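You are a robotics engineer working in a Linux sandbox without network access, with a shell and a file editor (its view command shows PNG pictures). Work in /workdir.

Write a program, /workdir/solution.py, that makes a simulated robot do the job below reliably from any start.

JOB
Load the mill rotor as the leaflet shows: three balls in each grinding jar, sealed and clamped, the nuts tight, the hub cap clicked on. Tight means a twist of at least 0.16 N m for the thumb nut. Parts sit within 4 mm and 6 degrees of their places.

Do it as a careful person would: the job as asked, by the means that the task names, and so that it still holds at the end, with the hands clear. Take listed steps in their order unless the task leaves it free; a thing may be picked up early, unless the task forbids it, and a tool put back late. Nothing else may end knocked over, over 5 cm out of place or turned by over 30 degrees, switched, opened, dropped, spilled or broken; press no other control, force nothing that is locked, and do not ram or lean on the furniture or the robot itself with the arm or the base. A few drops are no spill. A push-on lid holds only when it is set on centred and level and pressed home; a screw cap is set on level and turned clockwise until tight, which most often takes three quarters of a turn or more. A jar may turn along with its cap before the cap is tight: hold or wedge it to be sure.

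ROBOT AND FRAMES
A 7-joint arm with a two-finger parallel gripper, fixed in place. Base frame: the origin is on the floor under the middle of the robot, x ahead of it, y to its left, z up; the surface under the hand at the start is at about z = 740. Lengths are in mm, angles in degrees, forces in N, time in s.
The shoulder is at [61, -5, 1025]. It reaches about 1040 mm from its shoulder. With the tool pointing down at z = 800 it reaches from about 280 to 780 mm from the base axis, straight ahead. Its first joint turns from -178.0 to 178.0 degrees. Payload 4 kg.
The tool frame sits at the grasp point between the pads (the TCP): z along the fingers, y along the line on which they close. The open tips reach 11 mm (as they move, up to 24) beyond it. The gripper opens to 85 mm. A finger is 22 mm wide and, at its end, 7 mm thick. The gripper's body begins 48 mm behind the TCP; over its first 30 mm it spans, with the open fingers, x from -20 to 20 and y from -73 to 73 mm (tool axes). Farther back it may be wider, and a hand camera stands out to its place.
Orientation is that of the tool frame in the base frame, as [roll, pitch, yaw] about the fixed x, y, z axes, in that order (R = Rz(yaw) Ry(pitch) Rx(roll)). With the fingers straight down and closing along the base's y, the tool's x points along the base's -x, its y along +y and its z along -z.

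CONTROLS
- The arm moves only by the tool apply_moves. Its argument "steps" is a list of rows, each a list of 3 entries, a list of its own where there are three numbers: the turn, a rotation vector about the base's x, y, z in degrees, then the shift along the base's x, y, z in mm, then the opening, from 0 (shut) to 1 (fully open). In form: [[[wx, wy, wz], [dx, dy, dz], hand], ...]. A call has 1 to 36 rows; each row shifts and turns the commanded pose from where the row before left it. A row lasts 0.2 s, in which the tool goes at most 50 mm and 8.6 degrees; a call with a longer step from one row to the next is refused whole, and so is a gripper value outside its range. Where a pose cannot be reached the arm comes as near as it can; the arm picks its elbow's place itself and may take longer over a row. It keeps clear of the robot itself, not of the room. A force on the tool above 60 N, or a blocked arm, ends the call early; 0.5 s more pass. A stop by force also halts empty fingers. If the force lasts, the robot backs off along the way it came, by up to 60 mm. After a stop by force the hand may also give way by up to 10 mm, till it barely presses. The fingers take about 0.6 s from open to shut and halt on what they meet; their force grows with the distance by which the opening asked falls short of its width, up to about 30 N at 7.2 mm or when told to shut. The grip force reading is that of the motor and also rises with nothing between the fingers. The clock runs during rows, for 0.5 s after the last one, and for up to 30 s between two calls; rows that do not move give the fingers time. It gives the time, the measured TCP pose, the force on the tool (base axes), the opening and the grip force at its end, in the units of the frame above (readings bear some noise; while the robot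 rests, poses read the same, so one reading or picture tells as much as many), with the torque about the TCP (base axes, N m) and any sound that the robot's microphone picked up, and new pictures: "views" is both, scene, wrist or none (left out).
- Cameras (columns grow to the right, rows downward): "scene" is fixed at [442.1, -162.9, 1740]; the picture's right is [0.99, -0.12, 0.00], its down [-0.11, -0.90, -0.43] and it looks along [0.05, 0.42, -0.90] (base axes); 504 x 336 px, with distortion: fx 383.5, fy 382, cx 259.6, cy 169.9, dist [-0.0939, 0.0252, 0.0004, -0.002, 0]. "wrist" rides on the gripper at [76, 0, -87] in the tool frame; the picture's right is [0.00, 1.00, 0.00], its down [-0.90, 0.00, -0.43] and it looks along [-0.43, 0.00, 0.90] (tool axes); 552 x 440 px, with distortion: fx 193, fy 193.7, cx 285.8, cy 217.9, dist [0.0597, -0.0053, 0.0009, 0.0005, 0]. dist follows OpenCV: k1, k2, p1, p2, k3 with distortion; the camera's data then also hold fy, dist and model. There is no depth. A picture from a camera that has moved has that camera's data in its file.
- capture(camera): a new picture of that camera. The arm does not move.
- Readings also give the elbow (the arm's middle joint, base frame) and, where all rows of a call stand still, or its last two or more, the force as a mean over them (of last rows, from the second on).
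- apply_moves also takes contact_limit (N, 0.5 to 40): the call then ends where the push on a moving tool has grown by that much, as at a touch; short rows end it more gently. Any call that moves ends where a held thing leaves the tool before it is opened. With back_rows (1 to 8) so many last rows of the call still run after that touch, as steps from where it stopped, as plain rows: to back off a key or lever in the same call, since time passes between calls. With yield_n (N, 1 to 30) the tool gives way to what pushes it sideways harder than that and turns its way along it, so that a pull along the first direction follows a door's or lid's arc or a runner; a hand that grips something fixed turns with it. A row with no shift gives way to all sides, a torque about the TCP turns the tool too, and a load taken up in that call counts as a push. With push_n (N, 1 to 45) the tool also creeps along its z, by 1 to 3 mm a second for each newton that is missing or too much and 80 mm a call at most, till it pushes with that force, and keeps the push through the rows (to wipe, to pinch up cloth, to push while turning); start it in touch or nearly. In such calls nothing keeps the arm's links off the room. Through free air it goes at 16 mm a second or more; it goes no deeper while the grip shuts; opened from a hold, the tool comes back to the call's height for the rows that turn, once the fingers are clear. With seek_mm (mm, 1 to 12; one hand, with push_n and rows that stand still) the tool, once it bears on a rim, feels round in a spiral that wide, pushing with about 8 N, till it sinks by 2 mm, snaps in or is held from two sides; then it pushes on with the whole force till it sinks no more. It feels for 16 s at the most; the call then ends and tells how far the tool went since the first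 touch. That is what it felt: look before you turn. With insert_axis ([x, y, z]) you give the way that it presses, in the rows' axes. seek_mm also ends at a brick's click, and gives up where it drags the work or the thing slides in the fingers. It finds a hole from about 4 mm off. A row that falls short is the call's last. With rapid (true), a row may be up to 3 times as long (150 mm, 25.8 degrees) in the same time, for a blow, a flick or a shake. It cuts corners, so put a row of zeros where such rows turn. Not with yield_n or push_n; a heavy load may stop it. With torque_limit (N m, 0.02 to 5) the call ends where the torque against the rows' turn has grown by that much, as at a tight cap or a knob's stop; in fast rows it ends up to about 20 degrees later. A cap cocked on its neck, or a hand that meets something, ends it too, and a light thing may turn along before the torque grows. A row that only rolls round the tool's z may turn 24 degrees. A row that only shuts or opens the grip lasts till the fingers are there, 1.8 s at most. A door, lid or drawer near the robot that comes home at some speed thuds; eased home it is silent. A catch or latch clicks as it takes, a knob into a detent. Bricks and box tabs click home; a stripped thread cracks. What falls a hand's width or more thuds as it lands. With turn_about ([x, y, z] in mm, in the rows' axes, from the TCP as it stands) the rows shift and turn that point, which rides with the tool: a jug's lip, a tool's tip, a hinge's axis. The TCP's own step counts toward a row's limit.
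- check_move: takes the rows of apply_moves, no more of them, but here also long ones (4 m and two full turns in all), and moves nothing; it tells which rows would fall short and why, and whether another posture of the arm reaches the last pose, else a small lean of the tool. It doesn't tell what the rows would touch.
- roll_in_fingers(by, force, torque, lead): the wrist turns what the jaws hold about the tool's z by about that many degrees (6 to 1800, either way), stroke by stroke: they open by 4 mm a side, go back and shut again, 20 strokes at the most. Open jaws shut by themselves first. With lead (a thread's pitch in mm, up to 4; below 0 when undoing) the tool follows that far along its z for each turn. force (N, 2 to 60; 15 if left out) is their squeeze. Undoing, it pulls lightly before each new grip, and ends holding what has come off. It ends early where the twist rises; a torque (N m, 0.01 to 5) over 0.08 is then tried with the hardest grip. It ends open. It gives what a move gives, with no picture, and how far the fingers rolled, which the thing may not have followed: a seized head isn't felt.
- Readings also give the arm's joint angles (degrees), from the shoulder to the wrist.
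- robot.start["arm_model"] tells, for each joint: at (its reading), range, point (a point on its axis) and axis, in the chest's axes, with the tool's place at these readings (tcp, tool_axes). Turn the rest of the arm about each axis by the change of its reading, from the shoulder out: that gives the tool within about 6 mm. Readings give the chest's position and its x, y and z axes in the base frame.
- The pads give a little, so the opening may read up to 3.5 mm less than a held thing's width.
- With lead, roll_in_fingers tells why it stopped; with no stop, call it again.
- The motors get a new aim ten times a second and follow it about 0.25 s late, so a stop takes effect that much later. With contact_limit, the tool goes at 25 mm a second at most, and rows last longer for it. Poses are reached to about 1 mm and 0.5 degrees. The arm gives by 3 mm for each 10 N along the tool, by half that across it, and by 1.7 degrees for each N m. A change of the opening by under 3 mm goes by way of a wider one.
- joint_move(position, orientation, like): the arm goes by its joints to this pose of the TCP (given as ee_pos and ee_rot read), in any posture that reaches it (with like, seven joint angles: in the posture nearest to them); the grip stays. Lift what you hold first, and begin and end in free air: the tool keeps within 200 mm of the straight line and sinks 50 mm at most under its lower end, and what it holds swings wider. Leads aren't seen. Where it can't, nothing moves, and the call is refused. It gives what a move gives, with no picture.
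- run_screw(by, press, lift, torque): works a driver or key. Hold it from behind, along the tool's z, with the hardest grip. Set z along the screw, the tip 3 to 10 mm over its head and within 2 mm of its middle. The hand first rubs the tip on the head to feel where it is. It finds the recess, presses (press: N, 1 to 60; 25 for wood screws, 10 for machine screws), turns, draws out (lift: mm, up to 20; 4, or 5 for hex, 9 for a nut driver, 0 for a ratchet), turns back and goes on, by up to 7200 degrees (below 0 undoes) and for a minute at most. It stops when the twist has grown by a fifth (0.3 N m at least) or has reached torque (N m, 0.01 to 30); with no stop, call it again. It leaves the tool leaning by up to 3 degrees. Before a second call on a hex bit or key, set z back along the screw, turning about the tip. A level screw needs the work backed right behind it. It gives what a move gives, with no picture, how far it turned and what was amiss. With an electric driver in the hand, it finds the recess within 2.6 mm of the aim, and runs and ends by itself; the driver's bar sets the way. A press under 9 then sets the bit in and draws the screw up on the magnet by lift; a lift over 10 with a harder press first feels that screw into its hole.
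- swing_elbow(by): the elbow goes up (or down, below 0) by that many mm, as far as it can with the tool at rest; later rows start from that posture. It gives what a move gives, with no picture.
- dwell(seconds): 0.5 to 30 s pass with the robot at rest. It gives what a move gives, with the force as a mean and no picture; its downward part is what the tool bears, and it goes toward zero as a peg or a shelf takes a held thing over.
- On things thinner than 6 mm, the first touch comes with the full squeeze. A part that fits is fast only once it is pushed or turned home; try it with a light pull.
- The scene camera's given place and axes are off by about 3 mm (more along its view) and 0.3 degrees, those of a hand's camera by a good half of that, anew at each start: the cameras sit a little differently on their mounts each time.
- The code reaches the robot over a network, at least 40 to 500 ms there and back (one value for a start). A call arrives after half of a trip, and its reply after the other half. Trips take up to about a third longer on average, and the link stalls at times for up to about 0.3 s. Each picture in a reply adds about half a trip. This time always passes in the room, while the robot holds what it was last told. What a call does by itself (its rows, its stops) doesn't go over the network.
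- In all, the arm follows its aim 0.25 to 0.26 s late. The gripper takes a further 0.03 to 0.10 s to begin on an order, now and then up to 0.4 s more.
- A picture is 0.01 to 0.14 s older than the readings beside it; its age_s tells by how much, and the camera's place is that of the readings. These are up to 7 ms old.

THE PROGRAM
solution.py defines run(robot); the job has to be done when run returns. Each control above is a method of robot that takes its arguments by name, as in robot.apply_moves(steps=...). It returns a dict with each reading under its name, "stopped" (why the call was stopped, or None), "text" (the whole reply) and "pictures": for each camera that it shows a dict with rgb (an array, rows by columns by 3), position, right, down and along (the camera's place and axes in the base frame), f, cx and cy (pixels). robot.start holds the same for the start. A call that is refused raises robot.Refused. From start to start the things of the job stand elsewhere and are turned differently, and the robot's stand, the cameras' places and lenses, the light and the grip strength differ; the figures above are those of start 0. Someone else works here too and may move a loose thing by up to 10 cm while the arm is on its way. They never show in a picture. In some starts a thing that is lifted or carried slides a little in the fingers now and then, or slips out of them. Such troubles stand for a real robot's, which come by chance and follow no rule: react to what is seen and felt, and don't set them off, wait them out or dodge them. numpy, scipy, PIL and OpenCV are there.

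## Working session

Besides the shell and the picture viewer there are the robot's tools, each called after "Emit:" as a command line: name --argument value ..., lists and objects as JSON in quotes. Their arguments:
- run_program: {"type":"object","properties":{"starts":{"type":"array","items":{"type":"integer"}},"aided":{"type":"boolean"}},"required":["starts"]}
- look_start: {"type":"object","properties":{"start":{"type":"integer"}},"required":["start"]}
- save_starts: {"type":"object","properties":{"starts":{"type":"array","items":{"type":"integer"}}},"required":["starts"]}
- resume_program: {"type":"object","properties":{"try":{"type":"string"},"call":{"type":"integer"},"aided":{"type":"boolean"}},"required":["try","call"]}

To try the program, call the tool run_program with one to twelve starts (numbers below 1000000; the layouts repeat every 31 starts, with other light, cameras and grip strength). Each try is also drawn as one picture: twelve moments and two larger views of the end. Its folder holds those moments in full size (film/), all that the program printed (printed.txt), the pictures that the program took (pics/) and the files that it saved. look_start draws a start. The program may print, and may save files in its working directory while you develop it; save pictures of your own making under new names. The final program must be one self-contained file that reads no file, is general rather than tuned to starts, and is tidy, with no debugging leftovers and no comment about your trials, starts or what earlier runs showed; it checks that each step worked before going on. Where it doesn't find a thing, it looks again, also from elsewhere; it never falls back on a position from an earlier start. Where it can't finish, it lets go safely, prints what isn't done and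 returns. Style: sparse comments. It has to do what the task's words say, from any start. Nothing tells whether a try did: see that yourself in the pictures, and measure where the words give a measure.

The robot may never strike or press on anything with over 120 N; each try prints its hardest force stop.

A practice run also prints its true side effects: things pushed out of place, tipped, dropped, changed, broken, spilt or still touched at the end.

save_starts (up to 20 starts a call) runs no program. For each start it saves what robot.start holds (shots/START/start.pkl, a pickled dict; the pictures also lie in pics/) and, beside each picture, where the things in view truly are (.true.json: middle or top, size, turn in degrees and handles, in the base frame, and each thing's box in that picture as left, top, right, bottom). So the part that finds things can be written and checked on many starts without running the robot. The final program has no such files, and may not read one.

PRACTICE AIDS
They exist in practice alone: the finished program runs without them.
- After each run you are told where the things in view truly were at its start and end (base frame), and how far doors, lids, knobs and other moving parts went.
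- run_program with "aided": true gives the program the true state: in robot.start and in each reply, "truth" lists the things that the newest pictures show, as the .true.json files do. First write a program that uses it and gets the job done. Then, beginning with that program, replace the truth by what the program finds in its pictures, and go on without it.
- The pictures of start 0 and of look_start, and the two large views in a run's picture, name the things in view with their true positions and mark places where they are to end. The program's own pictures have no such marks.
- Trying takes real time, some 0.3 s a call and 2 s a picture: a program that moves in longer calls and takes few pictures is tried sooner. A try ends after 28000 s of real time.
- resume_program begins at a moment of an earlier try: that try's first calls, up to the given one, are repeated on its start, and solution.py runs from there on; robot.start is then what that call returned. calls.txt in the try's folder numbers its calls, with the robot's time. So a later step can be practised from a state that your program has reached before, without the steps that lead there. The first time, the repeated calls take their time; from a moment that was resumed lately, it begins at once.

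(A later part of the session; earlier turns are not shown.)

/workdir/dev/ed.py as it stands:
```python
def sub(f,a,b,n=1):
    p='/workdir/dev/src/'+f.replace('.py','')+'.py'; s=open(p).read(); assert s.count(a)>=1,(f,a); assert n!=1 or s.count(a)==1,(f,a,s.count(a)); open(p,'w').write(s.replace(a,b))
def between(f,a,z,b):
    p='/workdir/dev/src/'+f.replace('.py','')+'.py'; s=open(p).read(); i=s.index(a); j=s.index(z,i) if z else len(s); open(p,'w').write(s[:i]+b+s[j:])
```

```bash
cd /workdir/dev; ls; wc -l src/*; cat build.py; cat e16.py
```

```text
M.pkl
balls.pkl
base0.py
build.py
drop.py
e1.py
e10.py
e11.py
e12.py
e13.py
e14.py
e15.py
e16.py
e2.py
e3.py
e4.py
e5.py
e6.py
e7.py
e8.py
e9.py
ed.py
inj.sh
inject.py
lib.py
show.py
sm.sh
src
src_v1
src_v2
src_v3
src_v4
st.py
t1.py
t10.py
t11.py
t12.py
t13.py
t14.py
t15.py
t16.py
t17.py
t18.py
t19.py
t2.py
t20.py
t21.py
t22.py
t23.py
t24.py
t25.py
t26.py
t3.py
t30.py
t31.py
t32.py
t33.py
t34.py
t35.py
t36.py
t37.py
t38.py
t39.py
t4.py
t40.py
t41.py
t42.py
t43.py
t44.py
t45.py
t46.py
t47.py
t48.py
t5.py
t6.py
t7.py
t8.py
t9.py
truth.py
vis0.py
   138 src/a_core.py
   133 src/a_parts.py
   144 src/b_view.py
   497 src/c_find.py
   143 src/d_arm.py
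   216 src/e_plan.py
   595 src/f_job.py
    28 src/z_debug.py
  1894 total
import glob,sys
final='final' in sys.argv
out=''
for f in sorted(glob.glob('/workdir/dev/src/*.py')):
    if final and f.endswith('z_debug.py'): continue
    out+=''.join(l for l in open(f) if not(final and '#DBG' in l))
compile(out,'solution.py','exec')
open('/workdir/solution.py','w').write(out); print(len(out.splitlines()),'lines')
from ed import *
between('c_find',"def find_bars_anyhow","            lean, pitch = wrap(best",'''def fill_darkness(bar, views):
    """Moves and turns a bar, by ever smaller trials, until its edges lie in the dark in all the views."""
    edges = np.array(list(product((-10.5, 10.5), np.linspace(-53, 53, 9), (-5.5, 5.5))))
    middle, axes, chance = bar.middle, bar.axes, np.random.default_rng(0)
    for scale in np.geomspace(1, .04, 16):
        steps = chance.normal(size=(400, 6)) * scale * [6, 6, 10, 12, 60, 6] * chance.integers(2, size=(400, 6))
        middles, turned = middle + steps[:, :3], axes @ rot(steps[:, 3:])
        points = middles[:, None] + edges @ turned.swapaxes(1, 2)
        shares, weights = np.array([v.tint('dark', points) for v in views]).swapaxes(0, 1)
        best = ((shares * (weights > 0)).sum((0, 2)) / np.maximum((weights > 0).sum((0, 2)), 60)).argmax()
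        middle, axes = middles[best], turned[best]
    return Part.centred(BAR, middle, axes)


def find_bars_anyhow(views, dark, grid, allowed, most):
    """Bars in whatever attitude and at whatever height, the likeliest first."""
    found = []
    for guess in dark_lines(dark, grid, allowed, most):
        good = best_views(views, guess.middle)
        if good:
            rough = fill_darkness(guess, views)
            best = fit_attitude(rough, good, (2, 1.5, 1.2, 1))
            log('bar', guess.middle, round(guess.yaw), round(guess.pitch), round(guess.score, 2), *[f'{p.middle.round()} {p.score:.2f}/{p.yaw:.0f}/{wrap(p.lean, 180):.0f}/{p.pitch:.0f}/{p.ground[2]:.0f}' for p in (rough, best)])  #DBG
''')
```

```bash
cd /workdir/dev; cat src/a_core.py src/a_parts.py src/b_view.py
```

```text
"""Loads the mill rotor: hub cap, jars, balls, seal rings, lids, clamp bars and thumb nuts.

Lengths are in mm and angles in degrees. The hand's attitude is a heading (the side that its
camera is on), a tilt (how far the fingers swing towards that heading) and a bank about the heading.
"""
import math
import re
from collections import Counter, namedtuple
from contextlib import suppress
from functools import lru_cache
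from itertools import product

import cv2
import numpy as np
from scipy import ndimage
from scipy.spatial.transform import Rotation

UP = np.array([0., 0., 1.])
TABLE = 740.
SHOULDER = np.array([60., 0., 1025.])
NEAREST, FARTHEST, MOST_ROLL = 255., 727., 150.
LINKS = UPPER_ARM, FOREARM, WRIST_TO_TCP = 420.8, 314.4, 309.5
FULL_GAP = 85.3


# ---------------------------------------------------------------- geometry

def rot(vector):
    return Rotation.from_rotvec(np.radians(vector)).as_matrix()


def way(angle):
    a = np.radians(angle)
    return np.stack([np.cos(a), np.sin(a), 0 * a], -1)


def wrap(angle, period=360.):
    return (angle + period / 2) % period - period / 2


def azimuth(p):
    return math.degrees(math.atan2(p[1] - SHOULDER[1], p[0] - SHOULDER[0]))


def apart(p, q):
    return math.hypot(p[0] - q[0], p[1] - q[1])


def at_height(p, height):
    return np.array([p[0], p[1], TABLE + height])


class Pose(namedtuple('Pose', 'tcp heading tilt bank', defaults=[0.])):
    @classmethod
    def of(cls, tcp, axes, near):
        """The pose with these axes, its heading counted near a given one."""
        heading, (x, y, z) = math.degrees(math.atan2(axes[0, 1], -axes[1, 1])), axes[2]
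        return cls(tcp, near + wrap(heading - near), math.degrees(math.atan2(x, -z)), -math.degrees(math.asin(y)))

    @property
    def axes(self):
        c, s = math.cos(math.radians(self.heading)), math.sin(math.radians(self.heading))
        ct, st = math.cos(math.radians(self.tilt)), math.sin(math.radians(self.tilt))
        axes = np.array([[c * ct, s, c * st], [s * ct, -c, s * st], [st, 0., -ct]])
        return rot(self.bank * way(self.heading)) @ axes if self.bank else axes

    @property
    def wrist(self):
        """The wrist's place as seen from the shoulder."""
        return self.tcp - WRIST_TO_TCP * self.axes[:, 2] - SHOULDER

    @property
    def strain(self):
        """A cost for a wrist that, with the elbow up, is nearly straight, bent back or bent too far."""
        wrist, span = self.wrist, np.linalg.norm(self.wrist)
        slope = math.asin(wrist[2] / span) - math.acos((span ** 2 + FOREARM ** 2 - UPPER_ARM ** 2) / (2 * span * FOREARM))
        x, y, z = (math.cos(slope) * way(azimuth(wrist + SHOULDER)) + math.sin(slope) * UP) @ self.axes
        bend, roll = math.degrees(math.atan2(math.hypot(x, y), z)), math.degrees(math.atan2(y, x))
        twist = abs(wrap(roll - self.heading + azimuth(self.tcp)))
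        return max(22 - bend, 0) / 8 + max(bend - 100, 0) / 3 + max(twist - 60, 0) / 40

    def turn_to(self, other):
        return math.dist(self[1:], other[1:])

    def shifted(self, shift):
        return self._replace(tcp=self.tcp + shift)

    def at_level(self, z):
        return self.shifted(UP * (z - self.tcp[2]))

    def towards(self, other, share):
        return Pose(*(a + (b - a) * share for a, b in zip(self, other)))

    def reachable(self, margin=0.):
        return (NEAREST <= np.linalg.norm(self.wrist) <= FARTHEST - margin
                and abs(self.heading - azimuth(self.tcp)) <= MOST_ROLL)

    def within_reach(self):
        """The nearest pose on the same level that the arm can take."""
        level, rise = self.wrist * [1, 1, 0], self.wrist[2]
        least, most = (math.sqrt(max(r ** 2 - rise ** 2, 0)) for r in (NEAREST + 10, FARTHEST - 2))
        return self.shifted(level * (np.clip(np.linalg.norm(level), least, most) / np.linalg.norm(level) - 1))


def tip_depth(gap):
    """How far the finger tips stand beyond the TCP at this opening."""
    return math.sqrt(57.15 ** 2 - (gap / 2 - 5.3) ** 2) - 32.39


def hand_boxes(gap, shut=None):
    """Boxes (x0, x1, y0, y1, z0, z1) that hold the hand, and its fingers' sweep down to shut."""
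    shut = gap if shut is None else shut
    tip, inner, outer = tip_depth(shut), shut / 2, gap / 2
    boxes = [(-20, 20, -40, 40, -90, -48), (66, 100, -15, 15, -112, -82), (38, 75, -15, 15, -125, -105),
             (38, 80, -45, 45, -160, -130), (-55, -38, -20, 20, -125, -85), (-38, 38, -38, 38, -160, -85),
             (-45, 45, -45, 45, -330, -160)]
    knuckle, joint = np.array([63 + gap / 12, -70 - gap / 3.5]), np.array([outer + 32, tip_depth(gap) - 57])
    links = [(half, inner, outer + thick, tip - high, tip - low)
             for half, thick, low, high in ((11, 7.5, 0, 16), (11, 13, 16, 30), (14, 22, 30, 44), (20, 31, 44, 110))]
    links += [(14, outer + 24, y, -102, z + 12) for y, z in np.linspace(joint, knuckle, 5)[1:]]
    return boxes + [(-half, half, *ys, z0, z1) for half, y0, y1, z0, z1 in links for ys in ((y0, y1), (-y1, -y0))]


def circle(radius, z, x=0., y=0., side=0, count=None):
    """Outline rows: point, tangent and the side it counts on (1 facing the eye, -1 away, 0 both)."""
    count = count or int(np.clip(radius * 2.5, 16, 120))
    angles = np.arange(count) * 360. / count
    return np.hstack([way(angles) * radius + [x, y, z], way(angles + 90), np.full((count, 1), side)])


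def segment(a, b, count, side=0):
    a, b = np.array(a, float), np.array(b, float)
    return np.hstack([np.linspace(a, b, count), np.tile([*(b - a) / np.linalg.norm(b - a), side], (count, 1))])


def placed(outline, foot, axes=np.eye(3)):
    return np.hstack([outline[:, :3] @ axes.T + foot, outline[:, 3:6] @ axes.T, outline[:, 6:]])


# ---------------------------------------------------------------- the parts

# outline: the edges that show while it is upright; grips: (width, lowest tip height);
# looks: (tint, height, inner radius, outer radius, wanted);
# sections: (radius, bottom, top), the widest first; bores: (radius, height)
Kind = namedtuple('Kind', 'name count radius height outline looks grips sections bores')

BAR_HALF, BAR_HOLE = 56., 43.
BAR_CORNERS = np.array([(11, -52, 0), (11, 52, 0), (7, 56, 0), (-7, 56, 0),
                        (-11, 52, 0), (-11, -52, 0), (-7, -56, 0), (7, -56, 0)], float)
BAR_OUTLINE = np.vstack([segment(BAR_CORNERS[i] + z * UP, BAR_CORNERS[i + 1] + z * UP, (24, 8)[i // 2 % 2], side)
                         for i in (0, 2, 4, 6) for z, side in ((11.5, -1), (.5, 1))]
                        + [circle(5.1, 12, 0, y) for y in (-BAR_HOLE, BAR_HOLE)])

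CAP = Kind('hub cap', 1, 12, 18, np.vstack([circle(11.6, 16.5, side=-1), circle(11.8, .5, side=1)]),
           [('blue', 16, 0, 10, True), ('blue', 16, 16, 22, False)],
           [(24, 3)], [(12, 0, 18)], [(4, 0)])
JAR = Kind('jar', 2, 26, 55, np.vstack([circle(20, 55), circle(17.7, 55), circle(26, 43.7, side=1)]),
           [('pale', 55, 17.5, 20.5, True), ('white', 55, 11, 15.5, False), ('table', 55, 0, 16, False),
            ('pale', 44, 30, 36, False)],
           [(52, 18), (52, 28)], [(25.9, 0, 43.7), (20.2, 43.7, 54.8)], [(17.7, 54.8)])
BALL = Kind('ball', 6, 8, 16, None, None, [(16, 2)], [(8, 0, 16)], None)
RING = Kind('seal ring', 2, 27, 5,
            np.vstack([circle(27, 4.5, side=-1), circle(27, .5, side=1), circle(21.9, 5, side=1)]),
            [('red', 4, 22.5, 26.5, True), ('red', 4, 0, 17, False)],
            [(54, -1.7), (54, 1.5)], [(27, 0, 5)], [(21.9, 0), (21.9, 5)])
LID = Kind('lid', 2, 26.5, 22, np.vstack([circle(25.2, 14.3), circle(13.4, 21.8, side=1)]),
           [('pale', 14, 0, 20, True), ('pale', 14, 22, 24.5, True), ('pale', 14, 28, 33, False)],
           [(27.5, 15.2)], [(25.8, 0, 13.7), (13.7, 13.7, 22)], [(22.5, 0)])
BAR = Kind('clamp bar', 2, 11, 12, BAR_OUTLINE,
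           [('dark', 12, 0, 10, True), ('dark', 12, 16, 22, False)],
           [(22, 2)], None, None)
NUT = Kind('thumb nut', 4, 14.4, 16, np.vstack([circle(14.2, 16), circle(4.2, 16)]),
           [('brass', 16, 6, 13, True), ('brass', 16, 18, 24, False)],
           [(28.5, 3)], [(14.2, 5, 16), (8.5, 0, 5)], [(4.2, 0), (4.2, 16)])
KINDS = (JAR, BAR, LID, RING, NUT, CAP, BALL)

TRAY_SIZES, TRAY_TOP, HOLDER_TOP = ((136, 80), (146, 64)), 8., 16.
ROTOR_RADIUS, DISC_TOP, STATION, POST, STUD_TOP = 100., 22., 58., 43., 116.
ROTOR_RIM = circle(ROTOR_RADIUS, DISC_TOP, side=-1)
STATIONS = [(x, 0.) for x in (-STATION, STATION)]
STUDS = [(x, y) for x in (-STATION, STATION) for y in (POST, -POST)]
ROTOR_OUTLINE = np.vstack([ROTOR_RIM, circle(12.4, 39.1)]
                          + [circle(r, 36, *at, count=50) for r in (26.7, 32.2) for at in STATIONS]
                          + [circle(2.8, STUD_TOP, *at) for at in STUDS])
ROTOR_COLUMNS = ([((0, 0), ROTOR_RADIUS, DISC_TOP), ((0, 0), 12.4, 39), ((0, 0), 3.4, 46)]
                 + [(at, 32.2, 36) for at in STATIONS]
                 + [(at, radius, top) for at in STUDS for radius, top in ((6, 95), (3, STUD_TOP))])

# height: of the part's foot in its place; lead: how far above that it meets its guide;
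# push: the force that seats it; guide: the outline to aim at
Seat = namedtuple('Seat', 'kind spot height lead push guide')
JAR_MOUTH = np.vstack([circle(20, 79), circle(17.7, 79)])
SEATS = ([Seat(CAP, (0., 0.), 40, 6, 16, None)]
         + [Seat(JAR, at, 24, 12, 8, np.vstack([circle(26.7, 36), circle(32.2, 36)])) for at in STATIONS]
         + [Seat(BALL, at, 80, 0, 0, JAR_MOUTH) for at in STATIONS for _ in range(3)]
         + [Seat(RING, at, 68, 11, 4, JAR_MOUTH) for at in STATIONS]
         + [Seat(LID, at, 73, 6, 12, JAR_MOUTH) for at in STATIONS]
         + [Seat(BAR, at, 95, 21, 4, None) for at in STATIONS]
         + [Seat(NUT, at, STUD_TOP, 0, 3, circle(2.8, STUD_TOP)) for at in STUDS])


class Part:
    """The foot is the middle of a part's underside. A part that has tumbled leans towards its yaw,
    and a bar may pitch along its length as well; one that may have tumbled is suspect."""

    def __init__(self, kind, foot, yaw=0., score=0., lean=0., pitch=0.):
        self.kind, self.foot, self.score = kind, np.array(foot, float), score
        self.yaw, self.lean, self.pitch = yaw, lean, pitch
        self.suspect = self.tumbled = bool(lean or pitch)

    @classmethod
    def resting(cls, kind, spot, yaw, lean, pitch=0.):
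        """A part with its middle over a spot, and its lowest point on the spot's level."""
        part = cls(kind, 0 * UP, yaw, 0., lean, pitch)
        part.foot = spot - part.ground
        return part

    @classmethod
    def centred(cls, kind, middle, axes, score=0.):
        """A part with its middle on a point, and with these axes."""
        x, y, z = axes[:, 2]
        yaw, pitch, lean = math.degrees(math.atan2(y, x)), 0., math.degrees(math.atan2(math.hypot(x, y), z))
        if kind is BAR:
            yaw, pitch, lean = Rotation.from_matrix(axes).as_euler('ZXY', degrees=True)
        return cls(kind, middle - axes[:, 2] * kind.height / 2, yaw, score, lean, pitch)

    @property
    def axes(self):
        return Rotation.from_euler('ZXY', [self.yaw, self.pitch, self.lean], degrees=True).as_matrix()

    @property
    def middle(self):
        return self.foot + self.axes[:, 2] * self.kind.height / 2

    @property
    def ground(self):
        """The point under its middle, level with its lowest point."""
        return np.r_[self.middle[:2], self.shell()[:, 2].min()]

    @property
    def top(self):
        return self.shell()[:, 2].max()

    def is_still(self, old):
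        """Whether this is a part that was found before, unchanged."""
        return self.kind is old.kind and apart(self.foot, old.foot) < 2 and self.score > max(.8 * old.score, .3)

    def distance(self, points):
        """Level distance of points from the part's axis, or from a bar's middle line."""
        d = points[..., :2] - self.middle[:2]
        along, half = way(self.yaw)[:2], apart(self.foot, self.middle)
        if self.kind is BAR:
            along, half = way(self.yaw + 90)[:2], BAR_HALF - 7
        return np.linalg.norm(d - np.clip(d @ along, -half, half)[..., None] * along, axis=-1)

    def shell(self):
        """Points along the part's edges."""
        if self.kind is BAR:
            edge = np.vstack([np.linspace(a, b, 24) for a, b in zip(BAR_CORNERS, np.roll(BAR_CORNERS, 1, 0))])
            edges = [edge, edge + UP * BAR.height]
        else:
            edges = [circle(radius, z)[:, :3] for radius, *ends in self.kind.sections for z in ends]
        return np.vstack(edges) @ self.axes.T + self.foot


class Rotor(namedtuple('Rotor', 'centre yaw')):
    def point(self, spot, height):
        return self.centre + rot(UP * self.yaw) @ [*spot, height]

    def part_in(self, seat):
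        return Part(seat.kind, self.point(seat.spot, seat.height), self.yaw)

# ---------------------------------------------------------------- pictures

def sample(image, uv):
    flat = uv.reshape(-1, 2).astype(np.float32)
    padded = np.vstack([flat, np.zeros((-len(flat) % 1024, 2), np.float32)]).reshape(-1, 1024, 2)
    out = cv2.remap(image, padded, None, cv2.INTER_LINEAR, borderMode=cv2.BORDER_CONSTANT)
    return out.reshape(-1, *image.shape[2:])[:len(flat)].reshape(*uv.shape[:-1], *image.shape[2:])


def ramp(x, zero, one):
    return np.clip((x - zero) / (one - zero), 0, 1).astype(np.float32)


TINTS = {
    'table': lambda warm, rosy, light: ramp(warm, .2, .12) * ramp(warm, -.35, -.25),
    'grey': lambda warm, rosy, light: (ramp(warm, .08, .18) * ramp(warm, .65, .5) * ramp(rosy - warm / 2, -.13, -.07)
                                       * ramp(light, -.5, -.3) * ramp(light, .85, .7)),
    'pale': lambda warm, rosy, light: ramp(warm, .1, .18) * ramp(warm, .55, .42) * ramp(light, -.15, .1),
    'white': lambda warm, rosy, light: ramp(warm, .1, .18) * ramp(warm, .7, .55) * ramp(light, .25, .45),
    'dark': lambda warm, rosy, light: ramp(warm, .1, .2) * ramp(warm, .6, .5) * ramp(light, .05, -.25),
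    'yellow': lambda warm, rosy, light: ramp(warm - rosy, .45, .65),
    'brass': lambda warm, rosy, light: np.maximum(ramp(warm - rosy, .45, .65), .5 * ramp(light, .52, .62)),
    'red': lambda warm, rosy, light: ramp(rosy, .35, .55) * ramp(warm - rosy, .6, .45),
    'blue': lambda warm, rosy, light: ramp(warm, -.2, -.35),
}


class View:
    """A picture and its camera. The hand's camera is placed by the arm's readings and its mount."""

    def __init__(self, picture, tcp=None, axes=None, gap=None, mount=None):
        self.picture, self.tcp, self.tool = picture, tcp, axes
        self.rgb = cv2.GaussianBlur(picture['rgb'].astype(np.float32), (0, 0), .6)
        self.free = np.zeros(self.rgb.shape[:2], np.float32)
        self.free[3:-3, 3:-3] = 1
        if mount is None:
            self.eye = np.array(picture['position'], float)
            self.axes = np.array([picture['right'], picture['down'], picture['along']], float).T
        else:
            self.set_mount(mount)
            self.mask_hand(gap)

    def balance(self, table=None):
        """Expresses the colours against the table's, of which the logarithm is given."""
        log = np.log(self.rgb + 6) - (np.zeros(3) if table is None else table).astype(np.float32)
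        warm, rosy, light = log[..., 0] - log[..., 2], log[..., 0] - log[..., 1], log[..., 1]
        on_table = (abs(warm) < .1) & (self.free > 0)
        if on_table.sum() > 2000:
            light = light - np.median(light[on_table])
        if table is not None:
            warm = np.where(light > .4, np.maximum(warm, .3 * ramp(light, .4, .55)), warm)
        self.colours = np.dstack([warm, rosy, light, self.free])
        return self

    def tint(self, name, points):
        """How much the points show a tint, and how good the view of them is."""
        *colour, free = np.moveaxis(sample(self.colours, self.project(points)), -1, 0)
        back = self.eye - points
        square = (back ** 2).sum(-1)
        steep = back[..., 2] ** 2 / square
        return TINTS[name](*colour), (free > .99) * (steep > .25) * steep ** 2 * 1e5 / square

    def set_mount(self, mount):
        self.eye, self.axes = self.tcp + self.tool @ mount[:3], self.tool @ rot(mount[3:])

    def mask_hand(self, gap):
        for x0, x1, y0, y1, z0, z1 in hand_boxes(gap):
            if z1 > -60:
                corners = np.array([(x, y, z) for x in (x0, x1) for y in (y0, y1) for z in (max(z0, -85), z1)])
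                self.hide(self.tcp + corners @ self.tool.T)

    def hide(self, points):
        """Leaves out the part of the picture that these points enclose."""
        border = cv2.convexHull(np.round(self.project(points, fold=True)).astype(np.int32))
        cv2.fillConvexPoly(self.free, border, 0.)
        cv2.polylines(self.free, [border], True, 0., 4)

    def project(self, points, fold=False):
        q = (points - self.eye) @ self.axes
        depth = np.maximum(q[..., 2], np.linalg.norm(q[..., :2], axis=-1) / 20 + 1e-3)
        x, y = q[..., 0] / depth, q[..., 1] / depth
        r = np.minimum(x * x + y * y, 5.)
        pic = self.picture
        k1, k2, p1, p2, k3 = pic.get('dist', (0,) * 5)
        g = 1 + r * (k1 + r * (k2 + r * k3))
        u = pic['f'] * (x * g + 2 * p1 * x * y + p2 * (r + 2 * x * x)) + pic['cx']
        v = pic.get('fy', pic['f']) * (y * g + p1 * (r + 2 * y * y) + 2 * p2 * x * y) + pic['cy']
        uv = np.stack([u, v], -1)
        return uv if fold else np.where((r < 5)[..., None], uv, -99.)

    def sees(self, points):
        return sample(self.free, self.project(points)) > .99

    def normals(self, outline):
        uv = self.project(outline[..., :3])
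        t = self.project(outline[..., :3] + .1 * outline[..., 3:6]) - uv
        t /= np.linalg.norm(t, axis=-1, keepdims=True) + 1e-9
        back = self.eye - outline[..., :3]
        facing = back[..., 0] * outline[..., 4] - back[..., 1] * outline[..., 3]
        seen = (sample(self.free, uv) > .99) & (facing * outline[..., 6] >= 0)
        return uv, np.stack([t[..., 1], -t[..., 0]], -1), seen

    def edge_strength(self, outlines, blur=.6):
        """For each of several outlines, how well edges run along it, give or take so many pixels."""
        uv, normal, seen = self.normals(outlines)
        across, along = (np.linalg.norm(sample(self.rgb, uv + blur * d) - sample(self.rgb, uv - blur * d), axis=-1)
                         for d in (normal, normal[..., ::-1] * [1, -1]))
        return (seen * np.maximum(across - along, 0) / (across + 10)).sum(-1) / np.maximum(seen.sum(-1), 12)

    def edges(self, outline, window):
        """The strongest edge within so many pixels across each point of an outline."""
        uv, normal, seen = self.normals(outline)
        steps = np.arange(-window - .75, window + .76, .25)
        profile = sample(self.rgb, uv[:, None] + steps[None, :, None] * normal[:, None])
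        slope = np.linalg.norm(profile[:, 4:] - profile[:, :-4], axis=2)
        best = slope.argmax(1)
        k, rows = np.clip(best, 1, slope.shape[1] - 2), np.arange(len(uv))
        a, b, c = slope[rows, k - 1], slope[rows, k], slope[rows, k + 1]
        shift = steps[k + 2] + .25 * np.clip((a - c) / (2 * (a - 2 * b + c) - 1e-9), -1, 1)
        return uv + shift[:, None] * normal, normal, seen & (k == best) & (b > 7), seen


def fit_edges(views, outline_of, guess, spread, windows=(3, 2, 1.5, 1, 1)):
    """Fits outline_of(x, view) to the edges; gives x and the share of the outline that lies on one."""
    x = guess = np.array(guess, float)
    prior = np.array(spread, float) ** -2.

    def misses(x, found):
        return np.concatenate([((v.project(outline_of(x, v)[:, :3]) - uv) * normal).sum(1)[good]
                               for v, (uv, normal, good, _) in zip(views, found)])

    for window in windows:
        found = [v.edges(outline_of(x, v), window) for v in views]
        miss = misses(x, found)
        jacobian = np.stack([(misses(x + d, found) - miss) / .01 for d in .01 * np.eye(len(x))], 1)
        step = 0 * x
        for scale in np.geomspace(window, .25, 8):
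            weighted = jacobian.T * 2 / (1 + ((miss + jacobian @ step) / scale) ** 2)
            step = -np.linalg.solve(weighted @ jacobian + np.diag(prior), weighted @ miss + prior * (x - guess))
        x = x + step
    seen = sum(f[3].sum() for f in found)
    return x, (abs(misses(x, found)) < .6).sum() / max(seen, 12)
```

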